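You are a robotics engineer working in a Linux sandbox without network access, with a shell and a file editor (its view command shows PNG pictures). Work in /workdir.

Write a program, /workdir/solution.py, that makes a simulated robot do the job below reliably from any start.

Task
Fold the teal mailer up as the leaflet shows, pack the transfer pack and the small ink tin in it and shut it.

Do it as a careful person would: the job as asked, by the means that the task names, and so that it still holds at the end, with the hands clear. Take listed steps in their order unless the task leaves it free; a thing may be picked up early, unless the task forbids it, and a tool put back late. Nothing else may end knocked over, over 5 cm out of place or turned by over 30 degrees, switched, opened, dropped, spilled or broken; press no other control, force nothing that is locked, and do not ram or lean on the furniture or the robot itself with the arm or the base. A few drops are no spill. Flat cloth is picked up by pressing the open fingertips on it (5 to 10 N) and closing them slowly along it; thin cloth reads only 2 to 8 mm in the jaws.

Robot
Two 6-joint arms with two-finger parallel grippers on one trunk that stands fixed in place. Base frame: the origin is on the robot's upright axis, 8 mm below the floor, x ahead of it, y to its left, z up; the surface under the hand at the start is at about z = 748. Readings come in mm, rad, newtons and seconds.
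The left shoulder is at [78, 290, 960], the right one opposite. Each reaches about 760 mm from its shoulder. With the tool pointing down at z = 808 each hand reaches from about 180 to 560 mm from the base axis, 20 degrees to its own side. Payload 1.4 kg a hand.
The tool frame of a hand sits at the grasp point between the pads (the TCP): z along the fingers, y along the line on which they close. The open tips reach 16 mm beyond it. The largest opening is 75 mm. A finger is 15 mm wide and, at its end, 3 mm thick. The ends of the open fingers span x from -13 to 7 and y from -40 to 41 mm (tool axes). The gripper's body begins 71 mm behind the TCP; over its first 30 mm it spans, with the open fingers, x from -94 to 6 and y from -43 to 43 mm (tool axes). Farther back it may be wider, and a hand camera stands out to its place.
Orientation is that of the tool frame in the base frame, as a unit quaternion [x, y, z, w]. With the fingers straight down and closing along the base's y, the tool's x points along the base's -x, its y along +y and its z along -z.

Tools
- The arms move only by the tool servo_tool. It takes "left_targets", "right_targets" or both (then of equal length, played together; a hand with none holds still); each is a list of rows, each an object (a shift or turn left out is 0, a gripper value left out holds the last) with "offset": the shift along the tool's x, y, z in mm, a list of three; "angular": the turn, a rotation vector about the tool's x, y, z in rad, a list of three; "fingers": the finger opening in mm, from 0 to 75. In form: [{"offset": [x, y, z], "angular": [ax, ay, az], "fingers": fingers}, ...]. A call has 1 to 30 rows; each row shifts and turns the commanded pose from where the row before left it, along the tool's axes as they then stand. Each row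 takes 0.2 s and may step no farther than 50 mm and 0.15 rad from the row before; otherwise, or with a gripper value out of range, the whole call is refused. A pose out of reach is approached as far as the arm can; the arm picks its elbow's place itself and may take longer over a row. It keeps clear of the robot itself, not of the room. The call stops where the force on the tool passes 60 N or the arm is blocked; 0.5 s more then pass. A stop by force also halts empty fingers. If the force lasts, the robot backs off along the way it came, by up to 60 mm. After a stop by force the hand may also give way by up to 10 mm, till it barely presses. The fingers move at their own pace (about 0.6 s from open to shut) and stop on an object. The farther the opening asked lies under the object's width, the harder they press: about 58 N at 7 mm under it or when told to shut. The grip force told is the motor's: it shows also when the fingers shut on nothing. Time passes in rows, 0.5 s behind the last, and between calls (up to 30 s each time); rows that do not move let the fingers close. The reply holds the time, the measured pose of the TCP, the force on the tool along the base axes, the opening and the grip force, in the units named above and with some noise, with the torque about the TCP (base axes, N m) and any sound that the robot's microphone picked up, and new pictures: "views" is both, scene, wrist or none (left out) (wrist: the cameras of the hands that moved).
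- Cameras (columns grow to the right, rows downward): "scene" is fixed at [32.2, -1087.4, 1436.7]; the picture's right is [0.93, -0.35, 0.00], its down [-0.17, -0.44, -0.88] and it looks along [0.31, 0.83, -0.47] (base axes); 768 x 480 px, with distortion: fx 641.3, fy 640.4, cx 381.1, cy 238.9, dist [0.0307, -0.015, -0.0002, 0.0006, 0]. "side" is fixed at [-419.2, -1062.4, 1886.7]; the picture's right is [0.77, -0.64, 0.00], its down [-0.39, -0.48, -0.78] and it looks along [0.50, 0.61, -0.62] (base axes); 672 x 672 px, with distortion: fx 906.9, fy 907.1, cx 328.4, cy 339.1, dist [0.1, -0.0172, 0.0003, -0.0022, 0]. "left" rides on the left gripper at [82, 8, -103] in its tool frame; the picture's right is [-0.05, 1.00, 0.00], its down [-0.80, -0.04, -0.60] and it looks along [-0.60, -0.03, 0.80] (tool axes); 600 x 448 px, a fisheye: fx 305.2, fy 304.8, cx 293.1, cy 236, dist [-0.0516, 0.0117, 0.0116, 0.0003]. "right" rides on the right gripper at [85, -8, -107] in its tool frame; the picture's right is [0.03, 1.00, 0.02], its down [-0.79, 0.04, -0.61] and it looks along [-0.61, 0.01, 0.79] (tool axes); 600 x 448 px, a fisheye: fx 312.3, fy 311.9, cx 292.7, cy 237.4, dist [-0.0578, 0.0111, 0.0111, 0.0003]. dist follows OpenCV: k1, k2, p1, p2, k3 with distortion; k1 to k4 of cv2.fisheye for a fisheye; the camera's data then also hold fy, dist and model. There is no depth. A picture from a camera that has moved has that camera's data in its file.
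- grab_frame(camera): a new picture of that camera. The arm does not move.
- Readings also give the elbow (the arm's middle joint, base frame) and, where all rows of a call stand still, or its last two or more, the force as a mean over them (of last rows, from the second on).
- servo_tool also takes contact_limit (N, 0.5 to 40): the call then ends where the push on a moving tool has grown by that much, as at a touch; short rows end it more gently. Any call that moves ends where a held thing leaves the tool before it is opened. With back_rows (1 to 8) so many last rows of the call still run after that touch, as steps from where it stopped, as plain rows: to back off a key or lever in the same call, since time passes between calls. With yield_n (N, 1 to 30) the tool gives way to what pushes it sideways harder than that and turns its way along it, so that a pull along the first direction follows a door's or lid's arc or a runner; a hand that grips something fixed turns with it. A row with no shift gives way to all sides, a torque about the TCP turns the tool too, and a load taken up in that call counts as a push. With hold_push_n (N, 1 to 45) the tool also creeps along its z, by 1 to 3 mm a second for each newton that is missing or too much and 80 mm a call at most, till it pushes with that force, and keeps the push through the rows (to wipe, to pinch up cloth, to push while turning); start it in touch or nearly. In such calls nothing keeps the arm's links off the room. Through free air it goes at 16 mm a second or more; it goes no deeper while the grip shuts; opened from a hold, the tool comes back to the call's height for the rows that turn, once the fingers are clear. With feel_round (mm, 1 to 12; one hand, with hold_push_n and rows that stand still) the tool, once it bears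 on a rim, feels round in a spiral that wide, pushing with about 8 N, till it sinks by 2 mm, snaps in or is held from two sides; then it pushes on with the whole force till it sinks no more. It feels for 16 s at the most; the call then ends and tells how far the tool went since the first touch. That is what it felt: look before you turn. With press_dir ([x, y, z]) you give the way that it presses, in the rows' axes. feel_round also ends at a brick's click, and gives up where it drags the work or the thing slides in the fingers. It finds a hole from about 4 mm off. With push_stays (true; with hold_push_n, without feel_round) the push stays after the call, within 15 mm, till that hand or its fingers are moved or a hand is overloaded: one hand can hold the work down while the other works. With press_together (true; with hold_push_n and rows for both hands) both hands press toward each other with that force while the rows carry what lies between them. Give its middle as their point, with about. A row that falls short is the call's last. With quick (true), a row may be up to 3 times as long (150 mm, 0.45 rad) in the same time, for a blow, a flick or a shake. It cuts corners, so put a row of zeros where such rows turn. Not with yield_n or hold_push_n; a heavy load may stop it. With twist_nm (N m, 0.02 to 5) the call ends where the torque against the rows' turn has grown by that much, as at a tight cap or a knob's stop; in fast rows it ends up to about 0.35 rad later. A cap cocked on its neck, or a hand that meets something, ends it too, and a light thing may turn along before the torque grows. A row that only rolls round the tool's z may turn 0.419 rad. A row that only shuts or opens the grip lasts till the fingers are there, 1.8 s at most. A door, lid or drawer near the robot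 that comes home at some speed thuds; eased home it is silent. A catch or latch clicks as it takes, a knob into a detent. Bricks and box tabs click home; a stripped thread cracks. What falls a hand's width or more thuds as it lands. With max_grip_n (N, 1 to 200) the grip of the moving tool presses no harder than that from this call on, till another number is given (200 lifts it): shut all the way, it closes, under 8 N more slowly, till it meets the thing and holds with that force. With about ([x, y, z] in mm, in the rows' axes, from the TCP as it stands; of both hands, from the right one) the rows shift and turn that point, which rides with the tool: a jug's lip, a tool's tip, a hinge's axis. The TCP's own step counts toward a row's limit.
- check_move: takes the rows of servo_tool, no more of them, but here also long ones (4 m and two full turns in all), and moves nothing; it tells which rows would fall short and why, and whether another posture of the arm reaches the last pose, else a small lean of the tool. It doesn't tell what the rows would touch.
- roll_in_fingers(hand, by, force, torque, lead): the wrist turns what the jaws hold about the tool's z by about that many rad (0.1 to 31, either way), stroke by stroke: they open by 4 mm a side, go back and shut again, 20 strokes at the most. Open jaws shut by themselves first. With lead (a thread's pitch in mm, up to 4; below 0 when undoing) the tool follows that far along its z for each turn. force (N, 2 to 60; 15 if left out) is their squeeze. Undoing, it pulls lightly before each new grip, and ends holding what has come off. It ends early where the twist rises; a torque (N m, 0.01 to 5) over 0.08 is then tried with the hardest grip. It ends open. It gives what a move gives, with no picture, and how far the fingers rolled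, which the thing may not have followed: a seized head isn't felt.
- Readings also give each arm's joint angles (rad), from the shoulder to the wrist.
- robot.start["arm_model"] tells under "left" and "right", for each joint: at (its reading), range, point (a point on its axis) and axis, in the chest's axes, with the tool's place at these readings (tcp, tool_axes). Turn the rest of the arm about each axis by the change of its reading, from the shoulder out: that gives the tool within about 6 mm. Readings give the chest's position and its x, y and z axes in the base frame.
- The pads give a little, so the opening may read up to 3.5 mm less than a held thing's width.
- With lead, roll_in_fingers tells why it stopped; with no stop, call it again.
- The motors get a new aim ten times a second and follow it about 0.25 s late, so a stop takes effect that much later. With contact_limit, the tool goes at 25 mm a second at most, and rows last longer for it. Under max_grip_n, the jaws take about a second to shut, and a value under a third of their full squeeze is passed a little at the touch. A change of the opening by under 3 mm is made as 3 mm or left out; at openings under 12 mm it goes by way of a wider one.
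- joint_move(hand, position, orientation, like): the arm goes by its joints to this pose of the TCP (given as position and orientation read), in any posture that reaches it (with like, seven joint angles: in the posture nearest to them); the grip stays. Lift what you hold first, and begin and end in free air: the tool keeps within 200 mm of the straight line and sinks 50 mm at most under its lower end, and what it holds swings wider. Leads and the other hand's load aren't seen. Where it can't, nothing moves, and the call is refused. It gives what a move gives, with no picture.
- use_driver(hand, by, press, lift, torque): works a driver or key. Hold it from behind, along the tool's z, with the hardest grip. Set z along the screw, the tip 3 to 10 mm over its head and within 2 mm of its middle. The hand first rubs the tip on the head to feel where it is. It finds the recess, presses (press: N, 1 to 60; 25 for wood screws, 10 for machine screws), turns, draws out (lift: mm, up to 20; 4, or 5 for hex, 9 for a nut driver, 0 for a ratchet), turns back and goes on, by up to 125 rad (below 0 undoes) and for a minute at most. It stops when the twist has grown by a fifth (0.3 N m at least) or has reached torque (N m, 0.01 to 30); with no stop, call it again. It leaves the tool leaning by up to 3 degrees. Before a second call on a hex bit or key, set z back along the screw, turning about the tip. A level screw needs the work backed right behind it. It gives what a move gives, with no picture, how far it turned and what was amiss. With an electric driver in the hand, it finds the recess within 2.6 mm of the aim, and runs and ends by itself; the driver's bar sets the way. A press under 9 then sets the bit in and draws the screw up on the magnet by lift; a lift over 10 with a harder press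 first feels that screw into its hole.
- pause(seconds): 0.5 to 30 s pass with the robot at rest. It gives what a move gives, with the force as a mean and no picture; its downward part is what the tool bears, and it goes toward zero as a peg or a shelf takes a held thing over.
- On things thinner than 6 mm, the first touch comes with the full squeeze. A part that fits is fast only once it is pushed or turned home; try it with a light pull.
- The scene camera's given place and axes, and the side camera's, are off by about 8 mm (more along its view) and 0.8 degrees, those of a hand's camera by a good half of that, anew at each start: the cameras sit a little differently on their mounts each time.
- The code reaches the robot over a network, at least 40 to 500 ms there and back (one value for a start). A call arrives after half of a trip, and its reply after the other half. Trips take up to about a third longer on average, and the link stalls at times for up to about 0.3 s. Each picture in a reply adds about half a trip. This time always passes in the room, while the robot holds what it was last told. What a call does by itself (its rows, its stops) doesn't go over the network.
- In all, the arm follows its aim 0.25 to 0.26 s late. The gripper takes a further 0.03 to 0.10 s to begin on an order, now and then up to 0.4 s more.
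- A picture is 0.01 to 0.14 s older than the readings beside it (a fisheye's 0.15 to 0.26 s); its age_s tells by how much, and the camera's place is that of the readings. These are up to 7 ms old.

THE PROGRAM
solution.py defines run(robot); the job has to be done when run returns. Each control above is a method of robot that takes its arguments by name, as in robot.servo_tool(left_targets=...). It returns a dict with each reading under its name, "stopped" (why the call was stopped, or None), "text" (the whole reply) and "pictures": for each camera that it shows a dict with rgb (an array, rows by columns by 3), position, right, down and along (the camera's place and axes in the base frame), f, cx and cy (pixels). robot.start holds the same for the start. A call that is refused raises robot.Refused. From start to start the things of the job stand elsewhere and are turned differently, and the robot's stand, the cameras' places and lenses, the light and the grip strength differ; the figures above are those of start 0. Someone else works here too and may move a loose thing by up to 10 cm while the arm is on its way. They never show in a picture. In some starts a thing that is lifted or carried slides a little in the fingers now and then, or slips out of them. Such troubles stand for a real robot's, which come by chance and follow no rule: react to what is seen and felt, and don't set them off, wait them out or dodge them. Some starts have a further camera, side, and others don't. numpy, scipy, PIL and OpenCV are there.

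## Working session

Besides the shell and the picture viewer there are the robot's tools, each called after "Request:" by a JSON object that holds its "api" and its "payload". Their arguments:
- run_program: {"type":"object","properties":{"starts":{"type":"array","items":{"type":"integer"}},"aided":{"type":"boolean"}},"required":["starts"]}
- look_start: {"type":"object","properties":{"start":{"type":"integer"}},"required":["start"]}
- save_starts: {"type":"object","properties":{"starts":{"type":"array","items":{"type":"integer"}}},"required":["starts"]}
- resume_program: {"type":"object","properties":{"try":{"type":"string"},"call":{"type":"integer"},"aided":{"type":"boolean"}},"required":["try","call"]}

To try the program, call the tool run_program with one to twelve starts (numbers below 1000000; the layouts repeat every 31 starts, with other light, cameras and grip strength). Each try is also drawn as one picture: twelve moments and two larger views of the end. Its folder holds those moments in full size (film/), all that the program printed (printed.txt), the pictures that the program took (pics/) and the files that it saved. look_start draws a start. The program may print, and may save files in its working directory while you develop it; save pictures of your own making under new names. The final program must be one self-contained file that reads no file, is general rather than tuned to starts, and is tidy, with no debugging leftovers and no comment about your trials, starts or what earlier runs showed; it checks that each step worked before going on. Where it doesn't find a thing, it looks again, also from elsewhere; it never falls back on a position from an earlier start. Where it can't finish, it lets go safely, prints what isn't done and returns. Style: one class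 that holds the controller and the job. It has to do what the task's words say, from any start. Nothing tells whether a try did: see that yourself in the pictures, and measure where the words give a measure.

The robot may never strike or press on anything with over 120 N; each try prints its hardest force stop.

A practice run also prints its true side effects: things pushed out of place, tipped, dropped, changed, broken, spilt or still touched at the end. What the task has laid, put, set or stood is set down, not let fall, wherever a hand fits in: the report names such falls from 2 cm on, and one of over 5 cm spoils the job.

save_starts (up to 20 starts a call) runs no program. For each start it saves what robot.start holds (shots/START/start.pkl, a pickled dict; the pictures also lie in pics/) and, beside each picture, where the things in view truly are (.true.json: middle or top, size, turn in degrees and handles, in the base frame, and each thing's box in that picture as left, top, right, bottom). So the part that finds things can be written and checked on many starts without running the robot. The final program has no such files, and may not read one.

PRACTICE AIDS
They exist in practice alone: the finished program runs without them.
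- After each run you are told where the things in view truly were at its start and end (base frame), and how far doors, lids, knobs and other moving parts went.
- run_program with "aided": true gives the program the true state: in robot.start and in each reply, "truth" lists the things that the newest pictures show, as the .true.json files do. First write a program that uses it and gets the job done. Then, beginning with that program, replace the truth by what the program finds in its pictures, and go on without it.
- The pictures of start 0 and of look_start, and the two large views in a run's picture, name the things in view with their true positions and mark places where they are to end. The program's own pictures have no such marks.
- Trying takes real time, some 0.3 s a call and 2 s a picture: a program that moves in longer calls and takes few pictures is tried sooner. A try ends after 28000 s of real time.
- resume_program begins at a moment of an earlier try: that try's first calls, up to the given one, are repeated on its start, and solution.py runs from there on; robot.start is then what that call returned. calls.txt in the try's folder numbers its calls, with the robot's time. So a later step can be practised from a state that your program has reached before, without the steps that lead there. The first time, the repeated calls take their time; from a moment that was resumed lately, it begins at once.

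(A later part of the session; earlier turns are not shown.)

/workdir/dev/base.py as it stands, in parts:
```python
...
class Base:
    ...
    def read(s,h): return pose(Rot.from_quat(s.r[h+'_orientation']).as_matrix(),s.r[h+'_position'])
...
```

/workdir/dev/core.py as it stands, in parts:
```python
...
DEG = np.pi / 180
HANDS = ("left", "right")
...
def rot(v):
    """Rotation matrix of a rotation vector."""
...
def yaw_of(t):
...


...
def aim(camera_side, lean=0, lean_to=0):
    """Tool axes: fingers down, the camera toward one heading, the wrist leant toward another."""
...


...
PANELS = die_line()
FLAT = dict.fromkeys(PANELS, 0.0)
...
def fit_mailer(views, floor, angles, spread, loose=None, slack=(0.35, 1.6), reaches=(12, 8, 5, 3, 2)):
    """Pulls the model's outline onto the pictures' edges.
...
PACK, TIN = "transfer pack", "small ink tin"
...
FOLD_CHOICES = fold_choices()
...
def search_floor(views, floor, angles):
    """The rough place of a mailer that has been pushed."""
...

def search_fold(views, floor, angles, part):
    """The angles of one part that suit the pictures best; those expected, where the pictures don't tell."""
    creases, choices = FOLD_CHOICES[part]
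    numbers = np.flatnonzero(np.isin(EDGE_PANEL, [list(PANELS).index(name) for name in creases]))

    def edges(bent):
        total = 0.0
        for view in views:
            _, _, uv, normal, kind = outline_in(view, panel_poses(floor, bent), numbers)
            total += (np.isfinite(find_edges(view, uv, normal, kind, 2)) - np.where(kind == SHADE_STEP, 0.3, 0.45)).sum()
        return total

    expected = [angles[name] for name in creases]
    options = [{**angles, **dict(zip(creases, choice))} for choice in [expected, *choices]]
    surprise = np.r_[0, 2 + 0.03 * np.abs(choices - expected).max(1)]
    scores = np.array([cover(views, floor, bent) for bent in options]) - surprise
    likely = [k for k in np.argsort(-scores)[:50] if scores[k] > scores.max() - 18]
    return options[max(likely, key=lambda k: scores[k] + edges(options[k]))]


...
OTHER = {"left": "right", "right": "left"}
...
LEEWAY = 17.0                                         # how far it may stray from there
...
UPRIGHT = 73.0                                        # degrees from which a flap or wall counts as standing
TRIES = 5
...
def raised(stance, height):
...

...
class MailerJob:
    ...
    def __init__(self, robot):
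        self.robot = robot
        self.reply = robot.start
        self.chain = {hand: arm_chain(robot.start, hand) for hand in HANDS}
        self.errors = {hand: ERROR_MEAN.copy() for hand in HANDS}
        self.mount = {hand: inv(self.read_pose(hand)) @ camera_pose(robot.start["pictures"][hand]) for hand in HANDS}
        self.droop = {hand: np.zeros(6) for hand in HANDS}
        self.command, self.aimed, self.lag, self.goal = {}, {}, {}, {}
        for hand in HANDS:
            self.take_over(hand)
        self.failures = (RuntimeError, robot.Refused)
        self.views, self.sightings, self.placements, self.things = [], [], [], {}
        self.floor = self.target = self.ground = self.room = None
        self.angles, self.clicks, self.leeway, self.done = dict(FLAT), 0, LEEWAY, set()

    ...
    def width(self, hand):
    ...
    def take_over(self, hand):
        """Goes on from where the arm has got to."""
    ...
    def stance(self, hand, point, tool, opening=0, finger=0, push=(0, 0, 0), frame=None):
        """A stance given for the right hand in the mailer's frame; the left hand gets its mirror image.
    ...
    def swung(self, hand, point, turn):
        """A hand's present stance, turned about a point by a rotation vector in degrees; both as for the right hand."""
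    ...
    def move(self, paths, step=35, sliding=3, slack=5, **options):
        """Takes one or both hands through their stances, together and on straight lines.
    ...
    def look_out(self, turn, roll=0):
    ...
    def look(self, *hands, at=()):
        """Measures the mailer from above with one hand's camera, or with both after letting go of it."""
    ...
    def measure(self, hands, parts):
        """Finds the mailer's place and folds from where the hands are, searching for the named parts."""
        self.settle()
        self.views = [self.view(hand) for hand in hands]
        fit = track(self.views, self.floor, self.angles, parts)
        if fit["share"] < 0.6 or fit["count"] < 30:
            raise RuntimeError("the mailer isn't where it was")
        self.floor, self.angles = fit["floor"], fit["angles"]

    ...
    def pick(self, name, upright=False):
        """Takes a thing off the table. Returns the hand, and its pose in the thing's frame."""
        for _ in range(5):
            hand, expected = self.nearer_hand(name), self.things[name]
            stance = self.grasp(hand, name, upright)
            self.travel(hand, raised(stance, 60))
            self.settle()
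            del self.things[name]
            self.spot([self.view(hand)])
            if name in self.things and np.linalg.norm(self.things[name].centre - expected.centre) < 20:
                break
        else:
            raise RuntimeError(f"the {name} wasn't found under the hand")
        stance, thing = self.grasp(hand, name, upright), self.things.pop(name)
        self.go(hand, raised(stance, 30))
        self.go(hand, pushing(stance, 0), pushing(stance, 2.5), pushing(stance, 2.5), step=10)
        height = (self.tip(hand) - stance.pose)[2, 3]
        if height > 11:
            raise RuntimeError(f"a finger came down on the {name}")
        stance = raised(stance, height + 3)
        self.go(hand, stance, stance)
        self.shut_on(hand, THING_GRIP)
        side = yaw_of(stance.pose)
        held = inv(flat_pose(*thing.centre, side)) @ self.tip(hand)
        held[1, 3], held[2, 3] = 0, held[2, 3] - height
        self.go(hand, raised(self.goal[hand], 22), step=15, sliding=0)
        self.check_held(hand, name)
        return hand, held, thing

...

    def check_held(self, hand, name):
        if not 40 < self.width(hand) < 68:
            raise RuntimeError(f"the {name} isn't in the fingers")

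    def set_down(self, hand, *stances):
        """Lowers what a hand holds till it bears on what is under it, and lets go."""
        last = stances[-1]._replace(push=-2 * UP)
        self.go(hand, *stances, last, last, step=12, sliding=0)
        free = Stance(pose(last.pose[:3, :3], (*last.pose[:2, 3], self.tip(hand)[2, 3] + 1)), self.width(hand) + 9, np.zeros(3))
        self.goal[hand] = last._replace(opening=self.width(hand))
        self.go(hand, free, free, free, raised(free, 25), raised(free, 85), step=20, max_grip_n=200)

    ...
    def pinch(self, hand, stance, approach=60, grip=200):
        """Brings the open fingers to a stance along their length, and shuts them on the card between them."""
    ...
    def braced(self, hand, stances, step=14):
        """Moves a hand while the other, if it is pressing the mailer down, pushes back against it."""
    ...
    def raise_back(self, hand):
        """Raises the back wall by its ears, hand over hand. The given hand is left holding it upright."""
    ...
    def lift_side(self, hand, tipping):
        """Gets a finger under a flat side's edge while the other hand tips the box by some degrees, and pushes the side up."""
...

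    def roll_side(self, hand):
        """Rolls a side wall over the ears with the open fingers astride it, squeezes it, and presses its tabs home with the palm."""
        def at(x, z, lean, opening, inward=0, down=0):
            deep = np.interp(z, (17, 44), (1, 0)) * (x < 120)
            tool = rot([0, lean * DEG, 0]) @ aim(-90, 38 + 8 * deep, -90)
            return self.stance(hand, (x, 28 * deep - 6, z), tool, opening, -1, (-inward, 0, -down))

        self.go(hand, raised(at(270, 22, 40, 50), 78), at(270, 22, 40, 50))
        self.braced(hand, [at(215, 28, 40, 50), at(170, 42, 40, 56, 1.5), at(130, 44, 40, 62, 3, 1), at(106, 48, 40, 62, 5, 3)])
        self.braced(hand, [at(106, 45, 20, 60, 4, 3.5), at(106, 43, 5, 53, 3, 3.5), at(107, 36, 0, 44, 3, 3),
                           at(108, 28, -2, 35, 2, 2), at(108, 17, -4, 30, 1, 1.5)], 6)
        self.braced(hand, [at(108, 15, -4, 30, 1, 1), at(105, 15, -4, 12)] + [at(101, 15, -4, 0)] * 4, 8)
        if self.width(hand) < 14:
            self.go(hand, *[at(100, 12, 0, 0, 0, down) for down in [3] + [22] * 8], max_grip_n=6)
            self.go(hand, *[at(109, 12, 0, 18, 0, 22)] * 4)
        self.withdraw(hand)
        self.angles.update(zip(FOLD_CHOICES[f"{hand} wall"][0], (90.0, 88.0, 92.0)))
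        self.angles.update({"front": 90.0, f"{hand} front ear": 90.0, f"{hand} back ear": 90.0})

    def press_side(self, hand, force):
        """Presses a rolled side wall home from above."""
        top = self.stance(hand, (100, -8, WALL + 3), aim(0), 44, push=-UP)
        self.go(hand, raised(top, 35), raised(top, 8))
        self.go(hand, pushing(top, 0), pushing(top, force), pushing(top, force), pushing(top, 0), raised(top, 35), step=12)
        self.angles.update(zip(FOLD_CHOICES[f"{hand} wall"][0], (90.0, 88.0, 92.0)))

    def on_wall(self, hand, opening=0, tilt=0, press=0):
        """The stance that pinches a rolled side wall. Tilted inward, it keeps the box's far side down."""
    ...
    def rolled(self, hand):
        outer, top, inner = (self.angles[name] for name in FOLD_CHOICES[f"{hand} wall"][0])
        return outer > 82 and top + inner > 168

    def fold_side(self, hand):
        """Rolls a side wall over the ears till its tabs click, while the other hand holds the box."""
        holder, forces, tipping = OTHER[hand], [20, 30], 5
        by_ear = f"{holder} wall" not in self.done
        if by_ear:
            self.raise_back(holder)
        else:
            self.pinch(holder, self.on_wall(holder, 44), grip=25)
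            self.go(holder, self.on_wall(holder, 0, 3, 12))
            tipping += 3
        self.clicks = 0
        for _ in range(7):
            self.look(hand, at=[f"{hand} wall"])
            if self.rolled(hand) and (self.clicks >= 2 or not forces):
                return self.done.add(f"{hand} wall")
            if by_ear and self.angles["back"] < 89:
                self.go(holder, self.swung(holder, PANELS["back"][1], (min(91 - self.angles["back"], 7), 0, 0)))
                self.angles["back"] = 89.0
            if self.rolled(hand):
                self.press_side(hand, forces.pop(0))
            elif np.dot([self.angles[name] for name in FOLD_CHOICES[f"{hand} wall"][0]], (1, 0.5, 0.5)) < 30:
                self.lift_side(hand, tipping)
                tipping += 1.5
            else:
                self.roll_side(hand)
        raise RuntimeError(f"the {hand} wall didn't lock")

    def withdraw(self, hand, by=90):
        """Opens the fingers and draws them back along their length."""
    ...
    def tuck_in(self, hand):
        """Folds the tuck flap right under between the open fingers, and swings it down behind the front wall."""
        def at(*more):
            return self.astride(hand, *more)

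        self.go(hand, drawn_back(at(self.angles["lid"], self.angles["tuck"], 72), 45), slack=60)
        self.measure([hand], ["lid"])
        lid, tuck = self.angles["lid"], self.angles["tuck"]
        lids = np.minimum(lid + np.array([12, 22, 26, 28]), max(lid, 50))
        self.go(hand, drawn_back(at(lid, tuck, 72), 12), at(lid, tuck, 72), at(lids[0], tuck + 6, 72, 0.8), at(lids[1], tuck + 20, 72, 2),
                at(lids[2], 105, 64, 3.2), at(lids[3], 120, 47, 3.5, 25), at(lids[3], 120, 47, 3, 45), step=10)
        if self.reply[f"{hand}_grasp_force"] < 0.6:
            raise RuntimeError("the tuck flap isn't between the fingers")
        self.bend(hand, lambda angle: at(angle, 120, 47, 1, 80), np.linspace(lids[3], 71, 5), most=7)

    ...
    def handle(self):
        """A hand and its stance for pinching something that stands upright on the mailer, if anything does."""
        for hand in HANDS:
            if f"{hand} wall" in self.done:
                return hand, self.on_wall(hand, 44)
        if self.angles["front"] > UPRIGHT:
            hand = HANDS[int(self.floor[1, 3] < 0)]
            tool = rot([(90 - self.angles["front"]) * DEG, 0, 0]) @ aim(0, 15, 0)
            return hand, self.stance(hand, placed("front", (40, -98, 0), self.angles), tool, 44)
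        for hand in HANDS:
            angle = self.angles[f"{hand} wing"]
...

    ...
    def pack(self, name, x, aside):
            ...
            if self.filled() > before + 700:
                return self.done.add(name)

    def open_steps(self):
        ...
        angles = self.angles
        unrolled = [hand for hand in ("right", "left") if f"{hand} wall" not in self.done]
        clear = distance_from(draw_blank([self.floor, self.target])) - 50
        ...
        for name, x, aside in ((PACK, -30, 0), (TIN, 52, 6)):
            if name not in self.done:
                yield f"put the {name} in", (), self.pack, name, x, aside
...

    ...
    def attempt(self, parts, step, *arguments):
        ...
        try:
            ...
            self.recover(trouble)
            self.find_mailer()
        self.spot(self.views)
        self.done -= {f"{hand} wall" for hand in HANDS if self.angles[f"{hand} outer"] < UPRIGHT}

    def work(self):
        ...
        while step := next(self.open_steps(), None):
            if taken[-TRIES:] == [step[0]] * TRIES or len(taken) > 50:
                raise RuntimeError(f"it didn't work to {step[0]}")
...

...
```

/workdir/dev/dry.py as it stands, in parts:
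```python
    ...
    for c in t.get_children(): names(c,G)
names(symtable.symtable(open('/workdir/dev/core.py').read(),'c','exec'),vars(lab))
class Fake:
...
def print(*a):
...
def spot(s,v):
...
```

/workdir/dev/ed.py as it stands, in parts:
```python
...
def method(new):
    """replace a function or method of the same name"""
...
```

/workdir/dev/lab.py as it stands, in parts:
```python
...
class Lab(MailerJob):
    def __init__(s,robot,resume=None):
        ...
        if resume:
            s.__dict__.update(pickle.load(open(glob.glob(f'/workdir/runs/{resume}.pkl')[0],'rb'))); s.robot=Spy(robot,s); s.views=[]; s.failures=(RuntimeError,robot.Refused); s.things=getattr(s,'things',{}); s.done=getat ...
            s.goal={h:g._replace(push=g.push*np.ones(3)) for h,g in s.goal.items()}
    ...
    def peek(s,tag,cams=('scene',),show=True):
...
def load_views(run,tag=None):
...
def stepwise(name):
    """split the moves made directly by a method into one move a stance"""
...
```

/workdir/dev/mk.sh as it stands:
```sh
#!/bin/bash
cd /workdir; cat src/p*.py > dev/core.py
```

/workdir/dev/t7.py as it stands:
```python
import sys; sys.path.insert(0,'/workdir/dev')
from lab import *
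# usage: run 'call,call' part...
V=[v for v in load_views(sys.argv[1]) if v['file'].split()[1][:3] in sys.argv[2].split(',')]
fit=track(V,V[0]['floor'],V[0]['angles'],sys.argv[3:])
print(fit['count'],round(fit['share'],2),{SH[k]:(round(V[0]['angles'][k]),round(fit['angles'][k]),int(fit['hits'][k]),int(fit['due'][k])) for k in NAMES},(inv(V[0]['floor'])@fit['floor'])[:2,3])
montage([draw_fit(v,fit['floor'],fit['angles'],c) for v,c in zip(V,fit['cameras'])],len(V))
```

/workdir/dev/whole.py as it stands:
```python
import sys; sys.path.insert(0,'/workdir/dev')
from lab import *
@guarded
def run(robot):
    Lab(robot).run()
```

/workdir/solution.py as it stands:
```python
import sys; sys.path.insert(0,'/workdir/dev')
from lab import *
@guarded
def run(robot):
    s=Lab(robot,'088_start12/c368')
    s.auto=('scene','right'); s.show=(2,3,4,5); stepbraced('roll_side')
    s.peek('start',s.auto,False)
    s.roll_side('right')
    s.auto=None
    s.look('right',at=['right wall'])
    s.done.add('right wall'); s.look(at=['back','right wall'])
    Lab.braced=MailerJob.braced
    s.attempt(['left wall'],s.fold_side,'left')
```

View /workdir/v/a.png

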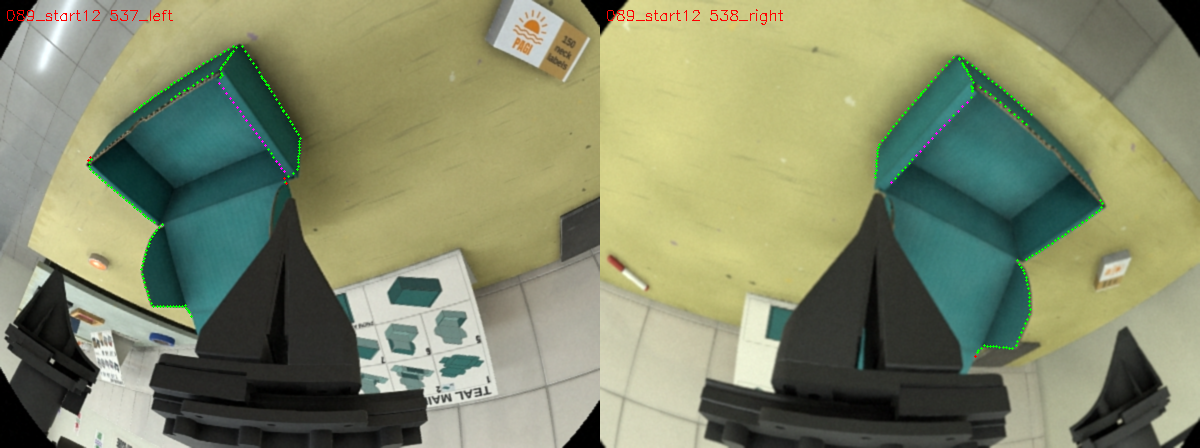

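```bash
cd /workdir && python3 - <<'E'
import sys; sys.path.insert(0,'/workdir/dev'); from ed import *
sub('''def search_fold(views, floor, angles, part):
    """The angles of one part that suit the pictures best; those expected, where the pictures don't tell."""''','''def search_fold(views, floor, angles, part, doubt):
    """The angles of one part that suit the pictures best; those expected, unless the pictures outweigh the doubt."""''')
sub("surprise = np.r_[0, 2 + 0.03 * np.abs(choices - expected).max(1)]","surprise = doubt * np.r_[0, 2 + 0.03 * np.abs(choices - expected).max(1)]")
method('''
def track(views, floor, angles, parts, locked):
    """Finds the mailer's place and folds in pictures, from where it should be.

    The named parts may be at any angle; the locked creases don't move.
    """
    def fitted(place, bent, reaches=(8, 5, 3, 2, 2)):
        loose = {name: 2.5 for name, angle in bent.items() if abs(angle) > 4 and name not in locked}
        return fit_mailer(views, place, bent, (6, 6, 1e-3, 3), loose, reaches=reaches)

    def searched(place, bent):
        fit = fitted(place, bent, (12, 7, 4, 2))
        place = fit["floor"] if fit["share"] > 0.45 else place
        for part in free:
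            if part in parts:
                bent = search_fold(views, place, bent, part, 1)
        fit = fitted(place, bent)
        amiss = [part for part in free if part not in parts and len(views) > 1
                 and any(fit["hits"][name] < 0.5 * fit["due"][name] - 2 for name in FOLD_CHOICES[part][0])]
        for part in amiss:
            bent = search_fold(views, place, bent, part, 4)
        return fitted(place, bent) if amiss else fit

    free = [part for part, (creases, _) in FOLD_CHOICES.items() if locked.isdisjoint(creases)]
    best = searched(floor, angles)
    for _ in range(2):
        if best["share"] < 0.75:
            floor = search_floor(views, floor, angles)
            other = searched(floor, angles)
            best, angles = max(best, other, key=lambda fit: fit["count"] * fit["share"]), other["angles"]
    return best
''')
sub("fit = track(self.views, self.floor, self.angles, parts)","fit = track(self.views, self.floor, self.angles, parts, self.locked)")
sub('''        self.floor = self.target = self.ground = self.room = None
        self.angles, self.clicks, self.leeway, self.done = dict(FLAT), 0, LEEWAY, set()''','''        self.floor = self.target = self.ground = self.room = self.source = None
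        self.angles, self.clicks, self.leeway, self.locked, self.packed = dict(FLAT), 0, LEEWAY, set(), set()''')
method('''
    def roll_side(self, hand):
        """Rolls a side wall over the ears with the open fingers astride it, squeezes it, and presses its tabs home with the palm."""
        def at(x, z, lean, opening, inward=0, down=0):
            deep = np.interp(z, (17, 44), (1, 0)) * (x < 120)
            tool = rot([0, lean * DEG, 0]) @ aim(-90, 38 + 8 * deep, -90)
            return self.stance(hand, (x, 28 * deep - 6, z), tool, opening, -1, (-inward, 0, -down))

        tall = np.interp(self.angles[f"{hand} top"] + self.angles[f"{hand} inner"], (12, 50), (20, 0))
        self.go(hand, raised(at(270, 22, 40, 50), 78), at(270, 22 + tall, 40, 50))
        self.braced(hand, [at(215, 28 + tall, 40, 50), at(170, 42 + tall, 40, 56, 1.5), at(130, 44 + tall, 40, 62, 3, 1),
                           at(106, 48, 40, 62, 5, 3)])
        self.braced(hand, [at(106, 45, 20, 60, 4, 3.5), at(106, 43, 5, 53, 3, 3.5), at(107, 36, 0, 44, 3, 3),
                           at(108, 28, -2, 35, 2, 2), at(108, 17, -4, 30, 1, 1.5)], 6)
        self.braced(hand, [at(108, 15, -4, 30, 1, 1), at(105, 15, -4, 12)] + [at(101, 15, -4, 0)] * 4, 8)
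        if self.width(hand) < 14:
            self.go(hand, *[at(100, 12, 0, 0, 0, down) for down in [3] + [22] * 8], max_grip_n=6)
            self.go(hand, *[at(109, 12, 0, 18, 0, 22)] * 4)
        self.withdraw(hand)
        self.angles.update(self.squared(hand))
''')
sub('''    def press_side(self, hand, force):''','''    def squared(self, hand):
        """The creases that a locked side wall holds, and their angles."""
        return dict.fromkeys(["front", "back"] + [f"{hand} {part}" for part in ("outer", "top", "inner", "front ear", "back ear")], 89.6)

    def press_side(self, hand, force):''')
sub('''raised(top, 35), step=12)
        self.angles.update(zip(FOLD_CHOICES[f"{hand} wall"][0], (90.0, 88.0, 92.0)))
''','''raised(top, 35), step=12)
''')
sub("return outer > 82 and top + inner > 168","return outer > 76 and top + inner > 140")
method('''
    def fold_side(self, hand):
        """Rolls a side wall over the ears till its tabs click, while the other hand holds the box."""
        holder, forces = OTHER[hand], [22, 32]
        by_wall = f"{holder} outer" in self.locked
        if by_wall:
            self.pinch(holder, self.on_wall(holder, 44), grip=25)
            self.go(holder, self.on_wall(holder, 0, 3, 12))
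        else:
            self.raise_back(holder)
        self.clicks = 0
        for go in range(7):
            self.look(hand, at=[f"{hand} wall"])
            if self.rolled(hand) and len(forces) <= (self.clicks >= 2):
                self.angles.update(self.squared(hand))
                return self.locked.update(self.squared(hand))
            if self.angles["back"] < 89:
                self.go(holder, self.swung(holder, PANELS["back"][1], (min(91 - self.angles["back"], 7), 0, 0)))
                self.angles["back"] = 90.0
            if self.rolled(hand):
                self.press_side(hand, forces.pop(0))
            elif np.dot([self.angles[name] for name in FOLD_CHOICES[f"{hand} wall"][0]], (1, 0.5, 0.5)) < 30:
                self.lift_side(hand, 5 + 3 * by_wall + go)
            else:
                self.roll_side(hand)
        raise RuntimeError(f"the {hand} wall didn't lock")
''')
sub('''            if f"{hand} wall" in self.done:
                return hand''','''            if f"{hand} outer" in self.locked:
                return hand''')
sub("return self.done.add(name)","return self.packed.add(name)")
sub('''if f"{hand} wall" not in self.done]''','''if f"{hand} outer" not in self.locked]''')
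sub("if name not in self.done:","if name not in self.packed:")
method('''
    def find_mailer(self, parts):
        """Looks for the mailer from high up, whatever has become of it, and then from near by."""
        for turn, named in ((40, parts), (10, parts), (48, FOLD_CHOICES), (-25, FOLD_CHOICES)):
            with suppress(*self.failures):
                self.look_out(turn)
                self.measure(HANDS, named)
                return self.look(at=named)
        raise RuntimeError("the mailer was lost from sight")
''')
sub('''            self.find_mailer()
        self.spot(self.views)
        self.done -= {f"{hand} wall" for hand in HANDS if self.angles[f"{hand} outer"] < UPRIGHT}
''','''            self.find_mailer(parts)
        self.spot(self.views)
''')
sub('''            if taken[-TRIES:] == [step[0]] * TRIES or len(taken) > 50:''','''            if taken.count(step[0]) > TRIES:''')
sub('''        self.go(hand, raised(self.goal[hand], 22), step=15, sliding=0)
''','''        self.source = hand, self.goal[hand]
        self.go(hand, raised(self.goal[hand], 22), step=15, sliding=0)
''')
sub('''    def check_held(self, hand, name):
        if not 40 < self.width(hand) < 68:
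            raise RuntimeError(f"the {name} isn't in the fingers")
''','''    def check_held(self, hand):
        if not 40 < self.width(hand) < 68:
            raise RuntimeError(f"the {hand} hand doesn't hold what it should")

    def put_back(self):
        """Returns a thing that is still in the fingers to where it was taken from."""
        (hand, stance), self.source = self.source, None
        self.check_held(hand)
        height = (self.goal[hand].pose - stance.pose)[2, 3]
        clear = 80 if np.linalg.norm((self.goal[hand].pose - self.floor)[:2, 3]) < 170 else 20
        self.go(hand, raised(self.goal[hand], max(0, clear - height))._replace(opening=0), raised(stance, clear), step=22, slack=60)
        self.set_down(hand, raised(stance, -3))
''')
sub("self.check_held(hand, name)","self.check_held(hand)",0)
sub('''        self.goal[hand] = last._replace(opening=self.width(hand))
''','''        self.goal[hand], self.source = last._replace(opening=self.width(hand)), None
''')
sub('''            self.take_over(hand)
        for hand in sorted(HANDS''','''            self.take_over(hand)
        if self.source:
            with suppress(*self.failures):
                self.put_back()
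        for hand in sorted(HANDS''')
sub('''s.done=getattr(s,'done',set());''','''s.source=getattr(s,'source',None); D=getattr(s,'done',set()); s.packed=getattr(s,'packed',D&{PACK,TIN}); s.locked=getattr(s,'locked',{k for h in HANDS if h+' wall' in D for k in s.squared(h)}); s.angles.update(dict.fromkeys(s.locked,89.6));''')
E
sed -i 's/sys.argv\[3:\])/sys.argv[3:],set())/' dev/t7.py; cat dev/dry.py | head -70
```

```text
"""dry run of solution.py on a perfect robot without physics: reach, row limits, arm clearance, names"""
import sys,runpy,symtable,builtins,os
os.makedirs('/tmp/dry',exist_ok=True); os.chdir('/tmp/dry')
import lab
from lab import *
def names(t,G):
    for sy in t.get_symbols():
        if t.get_name()!='top' and sy.is_global() and sy.is_referenced() and sy.get_name() not in G and not hasattr(builtins,sy.get_name()): print('UNDEFINED',sy.get_name(),'in',t.get_name())
    for c in t.get_children(): names(c,G)
names(symtable.symtable(open('/workdir/dev/core.py').read(),'c','exec'),vars(lab))
class Fake:
    Refused=ValueError
    start=pickle.load(open('/workdir/shots/8/start.pkl','rb'))
    def servo_tool(s,**k):
        for h in HANDS:
            for r in k.get(h+'_targets',[]):
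                if np.linalg.norm(r.get('offset',0))>50 or np.linalg.norm(r.get('angular',0))>.15: print('ROW TOO LONG',h,r)
        return s.pause()
    def pause(s,**k):
        L=s.lab; r=dict(L.reply); r['stopped']=None
        for h in HANDS:
            T=forward(L.chain[h],L.aimed[h])[0]@inv(TIP); r[h+'_position']=T[:3,3]; r[h+'_orientation']=Rotation.from_matrix(T[:3,:3]).as_quat()
            r[h+'_joint angles']=np.insert(L.aimed[h],2,0); r[h+'_gripper_width']=max(2*any(f.name in('pinch','lift_front','raise_back','fold_side','bring_back') for f in traceback.extract_stack()),L.goal[h].opening); r['heard']='click, click'; r[h+'_grasp_force']=3
        return r
    joint_move=pause
    def grab_frame(s,camera): return s.start
BN=['fore']*7+['wrist']+['rail']*6+['body']*3+['cam']*3
F=Fake(); init=Lab.__init__
def i2(s,*a,**k): init(s,*a,**k); sight(s,'left'); F.lab=s; s.card=(6,); s.worst=999; s.dry=True; s.warn=''
Lab.__init__=i2; plan=Lab.plan
def p2(s,h,st,slack):
    q=s.aimed[h]
    for x in st:
        q2,miss=s.solve(h,x.pose,q)
        if miss>slack: print('UNREACH',h,apply(inv(s.floor),x.pose[:3,3]),np.round(inverse(s.chain[h],x.pose,q)[0],2).tolist()); break
        q=q2; t,pp,ax=forward(s.chain[h],q); A=arm_balls(s.chain[h],q+np.cross(ax,t[:3,3]-pp)@x.push/STIFFNESS)
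        sh=np.minimum(155-A[:,0]+A[:,3],842-A[:,2]+A[:,3])
        if sh.max()>0: s.warn=f'SHELF {BN[sh.argmax()]} {sh.max():.0f}'
        if (arm_balls(s.chain[h],q)@[0,0,1,-1]<s.floor[2,3]+5).any(): s.warn='TABLE'
        A0=arm_balls(s.chain[h],inverse(s.chain[h],x.pose,q)[0])
        for n,t in panel_poses(s.floor,s.angles).items():
            p=apply(inv(t),A0[:,:3]); ol=PANELS[n][3].astype(np.float32)
            d=np.hypot([max(0,-cv2.pointPolygonTest(ol,(float(a),float(b)),True)) for a,b in p[:,:2]],p[:,2])-1.5-A0[:,3]
            if d.min()<s.card[0]: s.card=(round(d.min()),h,BN[d.argmin()],n)
        s.balls[h].append((A,A0))
    return plan(s,h,st,slack)
Lab.plan=p2
seen=set()
def print(*a):
    if str(a) not in seen: seen.add(str(a)); builtins.print(*a)
def pk(s,tag,*a,**k):
    if s.worst<25: print(tag,'arms',round(s.worst),*s.pair)
    if s.warn: print(tag,s.warn)
    if len(s.card)>1: print(tag,'card',*s.card)
    s.card=(6,); s.worst=999; s.warn=''
def mv(s,*a,**k):
    s.balls={h:[[arm_balls(s.chain[h],inverse(s.chain[h],p,s.aimed[h])[0]) for p in(s.command[h],s.goal[h].pose)]] for h in HANDS}
    MailerJob.move(s,*a,**k)
    for i in range(1,max(map(len,s.balls.values()))):
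      for m in 0,1:
        A,B=(b[min(i,len(b)-1)][m] for b in s.balls.values()); D=np.linalg.norm(A[:,None,:3]-B[None,:,:3],axis=2)-A[:,None,3]-B[None,:,3]
        if D.min()<s.worst: s.worst=D.min(); s.pair=[BN[i] for i in np.unravel_index(D.argmin(),D.shape)]+['true']*m
    f=[f for f in traceback.extract_stack() if f.name not in('mv','go','g','run','_run_code','_run_module_code','run_path','<module>','<lambda>','attempt','_attempt','work')]; pk(s,'>'.join(x.name for x in f)+f':{traceback.extract_stack()[-2].lineno if not f else f[-1].lineno}')
Lab.move=mv; Lab.peek=pk; Lab.cheat=lambda s:None

import json,core
def layout(n):
    T={}
    for f in glob.glob(f'/workdir/shots/{n}/pics/*.true.json'): T.update({t['name']:t for t in json.load(open(f))['things']})
    return T
```

```bash
cd /workdir && sed -n 70,200p dev/dry.py; cp dev/whole.py solution.py; python3 dev/dry.py 2 2>&1 | grep -v card | tail; cat > solution.py <<'E'
import sys; sys.path.insert(0,'/workdir/dev')
from lab import *
@guarded
def run(robot):
    s=Lab(robot,'084_start2/c481')
    s.auto=('scene','left'); s.show=(3,4,5,6,7,8); stepwise('tuck_in')
    s.peek('start',s.auto,False)
    s.tuck_in('left')
E
python3 dev/dry.py 2>&1 | grep -v card | tail -5
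```

```text
    return T
def sight(s,h,anew=False):
    if s.floor is None: s.truth=T; s.floor=s.true_floor(); s.world=np.eye(4)
    s.sightings.append((h,)); return True
def spot(s,v):
    if not hasattr(s,'mem'): s.mem={n:Thing(np.r_[T[n]['centre'][:2],s.table()],T[n]['yaw'],*T[n]['size'][:2]) for n in(PACK,TIN)}
    s.mem.update(s.things); s.things.update(s.mem)
def chart(v,M,th):
    x=table_grid(0,CELL)[...,0].astype(np.float32); c=float((M@MIDDLE)[0,3]); return x-(c-205),max(c+280,700)-x
Lab.sight=sight; Lab.spot=spot; Lab.view=lambda s,h:None; core.chart_table=chart; Lab.check_held=lambda *a:None; Lab.measure=lambda *a,**k:None; import itertools; cnt=itertools.count(); Lab.filled=lambda s:1000*next(cnt)
for n in ([] if 'n' in sys.argv else range(31) if 'all' in sys.argv else sys.argv[1:] or [8]):
    T=layout(n); builtins.print(n,end=' '); runpy.run_path('/workdir/solution.py')['run'](F)
print('dry done')
fold_side>press_side:1523 arms 23 wrist wrist true
fold_side>press_side:1524 arms 21 wrist wrist true
The mailer is folded, packed and shut.
dry done
dry done
```

Request:
{"api": "resume_program", "payload": {"try": "084_start2", "call": 481, "aided": true}}

```text
start 2: the program ran to its end; ended at 941 s after 40 calls; force stops 0; side effects: order box flap is still touched; order box right roll is still touched; order box front is still touched; picture: runs/090_start2/film.png
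truly, at the start (base frame, mm): teal mailer middle [375.0, 119.0, 737.0], turned -89.0 degrees; transfer pack middle [340.0, 450.0, 744.0], turned -62.0 degrees; teal mailer inside top [379.0, 119.0, 739.0], turned -89.0 degrees; small ink tin middle [487.0, -132.0, 745.0], turned -13.0 degrees; teal mailer right front ear middle [285.0, -10.0, 737.0], turned to -0.0 degrees (shut 90.0, open 0.0); teal mailer right outer wall middle [377.0, -16.0, 737.0], turned to 0.0 degrees (shut 90.0, open 0.0); teal mailer right wall top middle [377.0, -51.0, 737.0], turned to 0.0 degrees (shut 90.0, open 0.0); teal mailer right inner wall middle [378.0, -85.0, 737.0], turned to 0.0 degrees (shut 90.0, open 0.0); teal mailer front wall middle [282.0, 118.0, 737.0], turned to 0.0 degrees (shut 90.0, open 0.0); teal mailer left front ear middle [282.0, 245.0, 737.0], turned to -0.0 degrees (shut 90.0, open 0.0); teal mailer left wall top middle [373.0, 289.0, 737.0], turned to 0.0 degrees (shut 90.0, open 0.0); teal mailer left inner wall middle [372.0, 323.0, 737.0], turned to 0.0 degrees (shut 90.0, open 0.0); teal mailer left outer wall middle [373.0, 254.0, 737.0], turned to 0.0 degrees (shut 90.0, open 0.0); teal mailer right back ear middle [468.0, -7.0, 737.0], turned to 0.0 degrees (shut 90.0, open 0.0); teal mailer left back ear middle [465.0, 248.0, 737.0], turned to 0.0 degrees (shut 90.0, open 0.0); teal mailer back wall middle [468.0, 120.0, 737.0], turned to -0.0 degrees (shut 90.0, open 0.0)
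truly, at the end (base frame, mm): teal mailer middle [414.0, -6.0, 737.0], turned -92.0 degrees; transfer pack middle [419.0, 21.0, 747.0], turned -94.0 degrees; teal mailer inside top [418.0, -6.0, 739.0], turned -92.0 degrees; small ink tin middle [413.0, -64.0, 748.0], turned 52.0 degrees; teal mailer right wall top middle [411.0, -105.0, 800.0], turned to 89.9 degrees (shut 90.0, open 0.0); teal mailer right lid wing middle [407.0, -98.0, 796.0], turned to 89.0 degrees (shut 90.0, open 0.0); teal mailer tuck flap middle [366.0, -4.0, 809.0], turned to 118.4 degrees (shut 90.0, open 0.0); teal mailer right front ear middle [377.0, -105.0, 767.0], turned to 90.0 degrees (shut 90.0, open 0.0); teal mailer lid middle [418.0, -6.0, 818.0], turned to 71.7 degrees (shut 90.0, open 0.0); teal mailer right outer wall middle [411.0, -109.0, 769.0], turned to 90.4 degrees (shut 90.0, open 0.0); teal mailer right inner wall middle [411.0, -102.0, 769.0], turned to 89.5 degrees (shut 90.0, open 0.0); teal mailer front wall middle [353.0, -4.0, 768.0], turned to 90.2 degrees (shut 90.0, open 0.0); teal mailer left lid wing middle [413.0, 84.0, 796.0], turned to 95.6 degrees (shut 90.0, open 0.0); teal mailer left wall top middle [418.0, 94.0, 800.0], turned to 90.4 degrees (shut 90.0, open 0.0); teal mailer right back ear middle [444.0, -107.0, 767.0], turned to 90.1 degrees (shut 90.0, open 0.0); teal mailer left front ear middle [384.0, 95.0, 767.0], turned to 89.5 degrees (shut 90.0, open 0.0)
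truly, parts that move: teal mailer right front ear turns from 90 (shut) to 0 (open) degrees: -0 at the start, -78.9 to 162 on the way, 90 at the end; teal mailer right outer wall turns from 90 (shut) to 0 (open) degrees: 0 at the start, 0 to 90.4 on the way, 90.4 at the end; teal mailer right wall top turns from 90 (shut) to 0 (open) degrees: 0 at the start, -0.5 to 94.7 on the way, 89.9 at the end; teal mailer right inner wall turns from 90 (shut) to 0 (open) degrees: 0 at the start, -0.2 to 109.5 on the way, 89.5 at the end; teal mailer front wall turns from 90 (shut) to 0 (open) degrees: 0 at the start, 0 to 161.7 on the way, 90.2 at the end; teal mailer left front ear turns from 90 (shut) to 0 (open) degrees: -0 at the start, -78.9 to 161.2 on the way, 89.5 at the end; teal mailer left wall top turns from 90 (shut) to 0 (open) degrees: 0 at the start, -0.5 to 99 on the way, 90.4 at the end; teal mailer left inner wall turns from 90 (shut) to 0 (open) degrees: 0 at the start, -0.2 to 113.1 on the way, 88.9 at the end
```

```bash
cd /workdir && ./L
```

```text
090_start2
start | B=90 F=90 lid=2 tuck=64 Lt=90 Lw=96 Rbe=90 Rfe=90 Ro=90 Rt=90 Ri=90 Rw=88 | box[4 1 0] l[46 51 240] e[0 1 0] f[0 -3 0] w72 r[104 -28 63] e[0 -2 -4] f[3 0 17]
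1 g | | box[4 1 0] l[48 54 241] e[-1 1 0] f[3 -6 -3] w72 r[104 -28 63] e[0 -2 -4] f[3 0 17]
tuck_in 488 Lbe=90 Lfe=90 Lo=90 Li=89 | box[4 0] 
2 g | | box[4 0 0] l[31 53 215] e[2 1 2] f[1 -2 1] w72 r[104 -28 63] e[0 -2 -4] f[2 0 16]
3 g | | box[4 0 0] l[23 53 206] e[1 1 2] f[1 0 1] w72 r[104 -28 63] e[0 -2 -4] f[2 0 16]
4 g | lid=15 tuck=72 | box[4 0 0] l[23 24 187] e[0 0 -1] f[-1 4 2] w72 r[104 -28 63] e[0 -2 -4] f[2 1 17]
5 g | lid=25 tuck=87 | box[4 0 0] l[24 6 161] e[1 0 -1] f[-2 4 3] w72 r[104 -28 63] e[0 -2 -4] f[2 0 16]
6 g | lid=27 tuck=105 | box[4 0 0] l[24 7 147] e[2 4 5] f[0 -1 4] w64 r[104 -28 63] e[0 -2 -4] f[2 1 16]
7 g | lid=34 tuck=118 | box[4 0 0] l[24 -2 132] e[2 -3 -1] f[-1 2 3] w47 g1 r[104 -28 63] e[0 -2 -4] f[1 0 16]
8 g | tuck=114 | box[4 0 0] l[24 -6 131] e[1 -7 -3] f[0 -1 2] w47 g1 r[104 -28 63] e[0 -2 -4] f[3 0 16]
9 braced | lid=42 tuck=118 | box[4 0 0] l[23 -16 119] e[0 -5 -3] f[-1 2 2] w47 g2 r[104 -27 63] e[0 -2 -4] f[1 0 17]
10 braced | lid=51 | box[4 0 0] l[23 -23 105] e[1 -4 -3] f[-1 1 3] w47 g2 r[104 -28 63] e[0 -2 -4] f[2 0 17]
11 braced | lid=61 | box[4 0 0] l[23 -29 90] e[1 -3 -4] f[1 -1 2] w47 g1 r[104 -28 63] e[0 -3 -4] f[2 2 14]
12 braced | lid=72 | box[4 1 0] l[24 -31 74] e[1 -1 -4] f[2 -3 7] w47 r[104 -28 62] e[0 -3 -5] f[2 0 15]
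```

View /workdir/v/m.png

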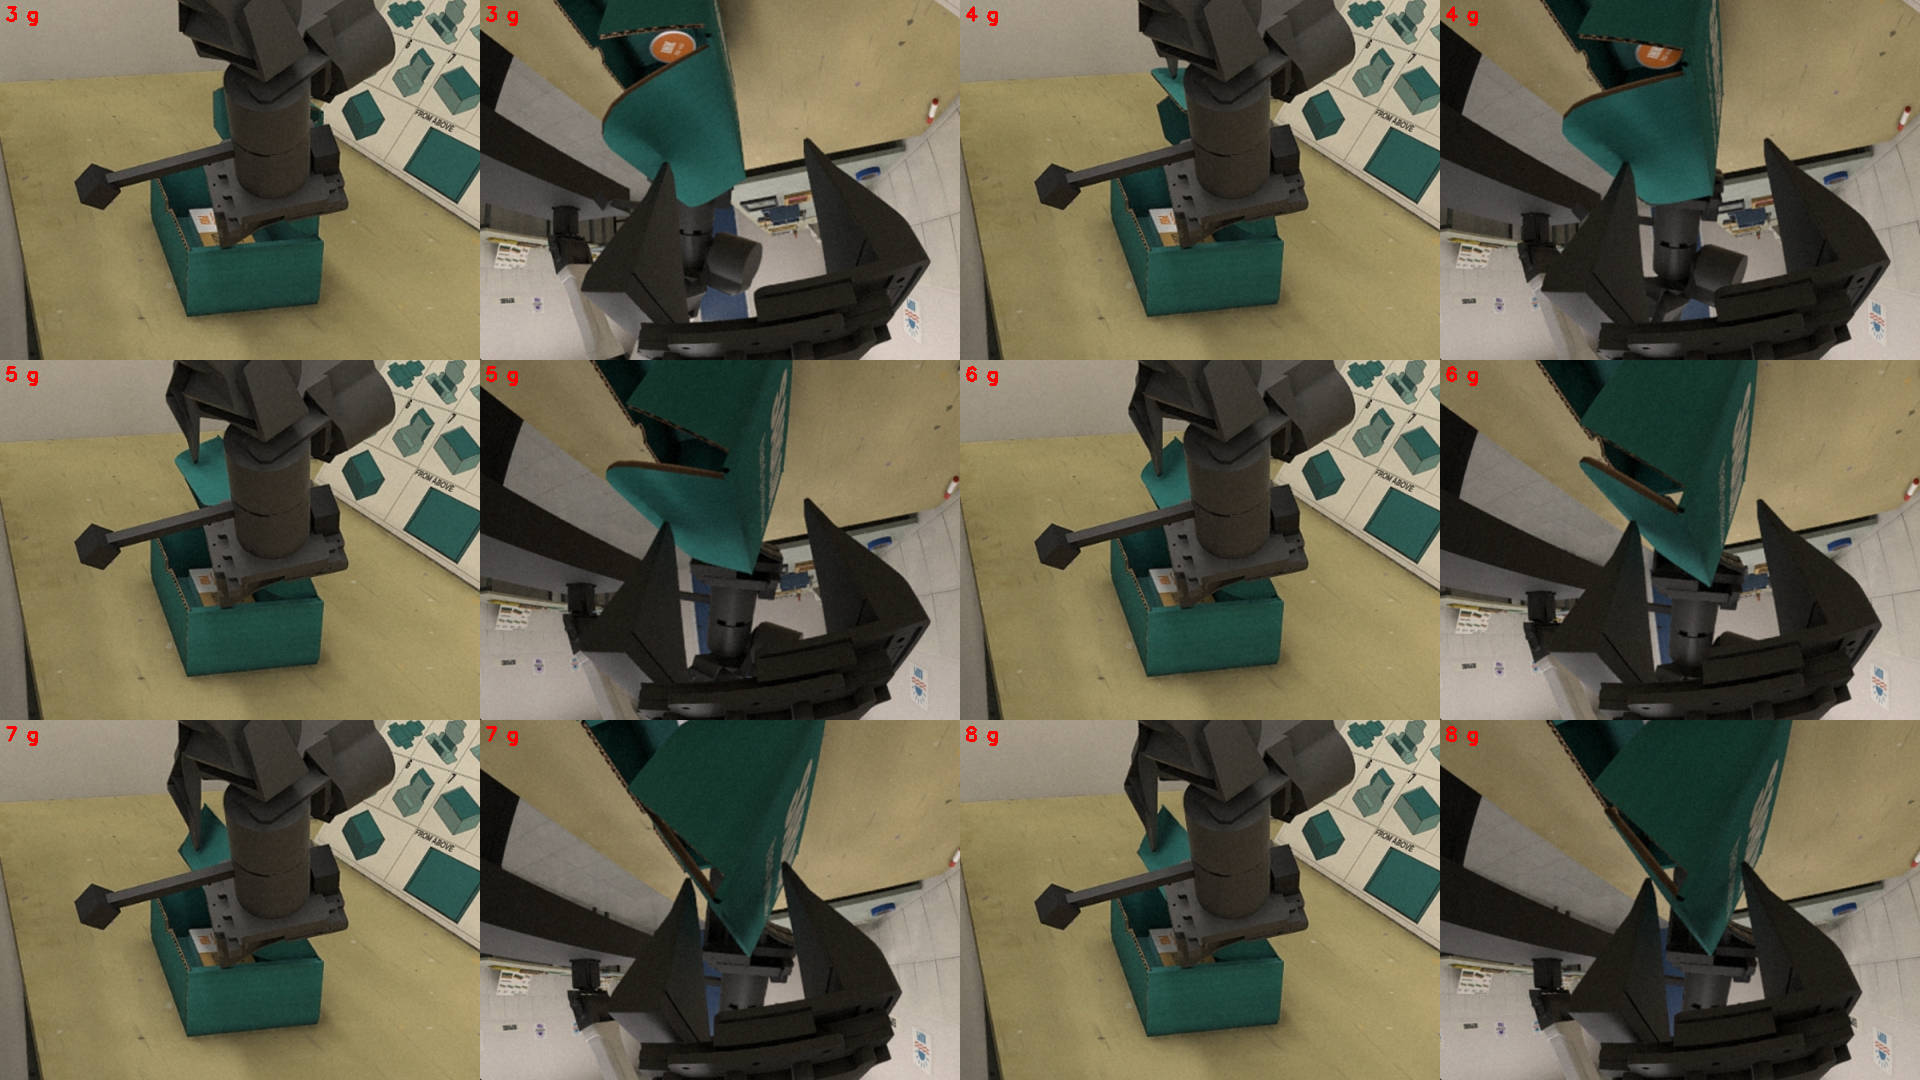

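```bash
cd /workdir && python3 - <<'E'
import sys; sys.path.insert(0,'/workdir/dev'); from ed import *
sub('''        if self.reply[f"{hand}_grasp_force"] < 0.6:
            raise RuntimeError("the tuck flap isn't between the fingers")
''','')
from lab import *
V=load_views('084_start20')
last=None
for v in V:
    m=v['truth']['teal mailer']; k=(tuple(m['centre'][:2]),m['yaw'],v['tag'])
    if k!=last: print(v['file'].split()[1],k,None if v['floor'] is None else (v['floor'][:2,3].round(),round(yaw_of(v['floor']))))
    last=k
print(open('runs/084_start20/printed.txt').read()[-600:])
E
```

```text
005_left ((537.0, 21.0), 37.0, 'survey') None
021_left ((537.0, 21.0), 37.0, 'pick') (array([515.,  14.]), 37)
032_left ((537.0, 21.0), 37.0, 'find_blank') (array([515.,  14.]), 37)
036_left ((537.0, 21.0), 37.0, 'slide') (array([514.,  15.]), 37)
042_left ((547.0, 17.0), 33.0, 'find_blank') (array([538.,   8.]), 24)
046_left ((547.0, 17.0), 33.0, 'slide') (array([522.,  10.]), 33)
052_left ((565.0, 23.0), 27.0, 'find_blank') (array([545.,   4.]), 20)
056_left ((565.0, 23.0), 27.0, 'slide') (array([540.,  17.]), 26)
062_left ((590.0, 30.0), 19.0, 'find_blank') (array([563.,  12.]), 13)
066_left ((590.0, 30.0), 19.0, 'slide') (array([565.,  25.]), 19)
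072_left ((583.0, -4.0), 20.0, 'find_blank') (array([555., -14.]), 19)
076_left ((583.0, -4.0), 20.0, 'slide') (array([558.,  -8.]), 20)
082_left ((621.0, 29.0), -2.0, 'find_blank') (array([544.,  -2.]), -33)
086_left ((621.0, 29.0), -2.0, 'slide') (array([596.,  26.]), -2)
092_left ((615.0, 47.0), -14.0, 'find_blank') (array([483.,  49.]), -54)
096_left ((615.0, 47.0), -14.0, 'slide') (array([590.,  43.]), -14)
102_left ((616.0, 43.0), -13.0, 'find_blank') (array([486.,  16.]), -54)
106_left ((616.0, 43.0), -13.0, 'slide') (array([591.,  42.]), -13)
112_left ((617.0, 42.0), -13.0, 'find_blank') (array([487.,  14.]), -53)
116_left ((617.0, 42.0), -13.0, 'slide') (array([592.,  41.]), -13)
122_left ((617.0, 41.0), -13.0, 'find_blank') (array([487.,  14.]), -53)
126_left ((617.0, 41.0), -13.0, 'slide') (array([593.,  42.]), -13)
132_left ((617.0, 41.0), -13.0, 'find_blank') (array([487.,  14.]), -53)
136_left ((617.0, 41.0), -13.0, 'slide') (array([593.,  43.]), -13)
142_left ((618.0, 41.0), -13.0, 'find_blank') (array([488.,  15.]), -52)
Giving up: the blank couldn't be brought within reach of both hands. Not done: bring the mailer within reach; crease the lid's left wing; crease the lid's right wing; raise the front wall; turn the left front ear in; turn the right front ear in; turn the left back ear in; turn the right back ear in; roll the right wall over the ears; roll the left wall over the ears; put the transfer pack in; put the small ink tin in; shut the lid.
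```

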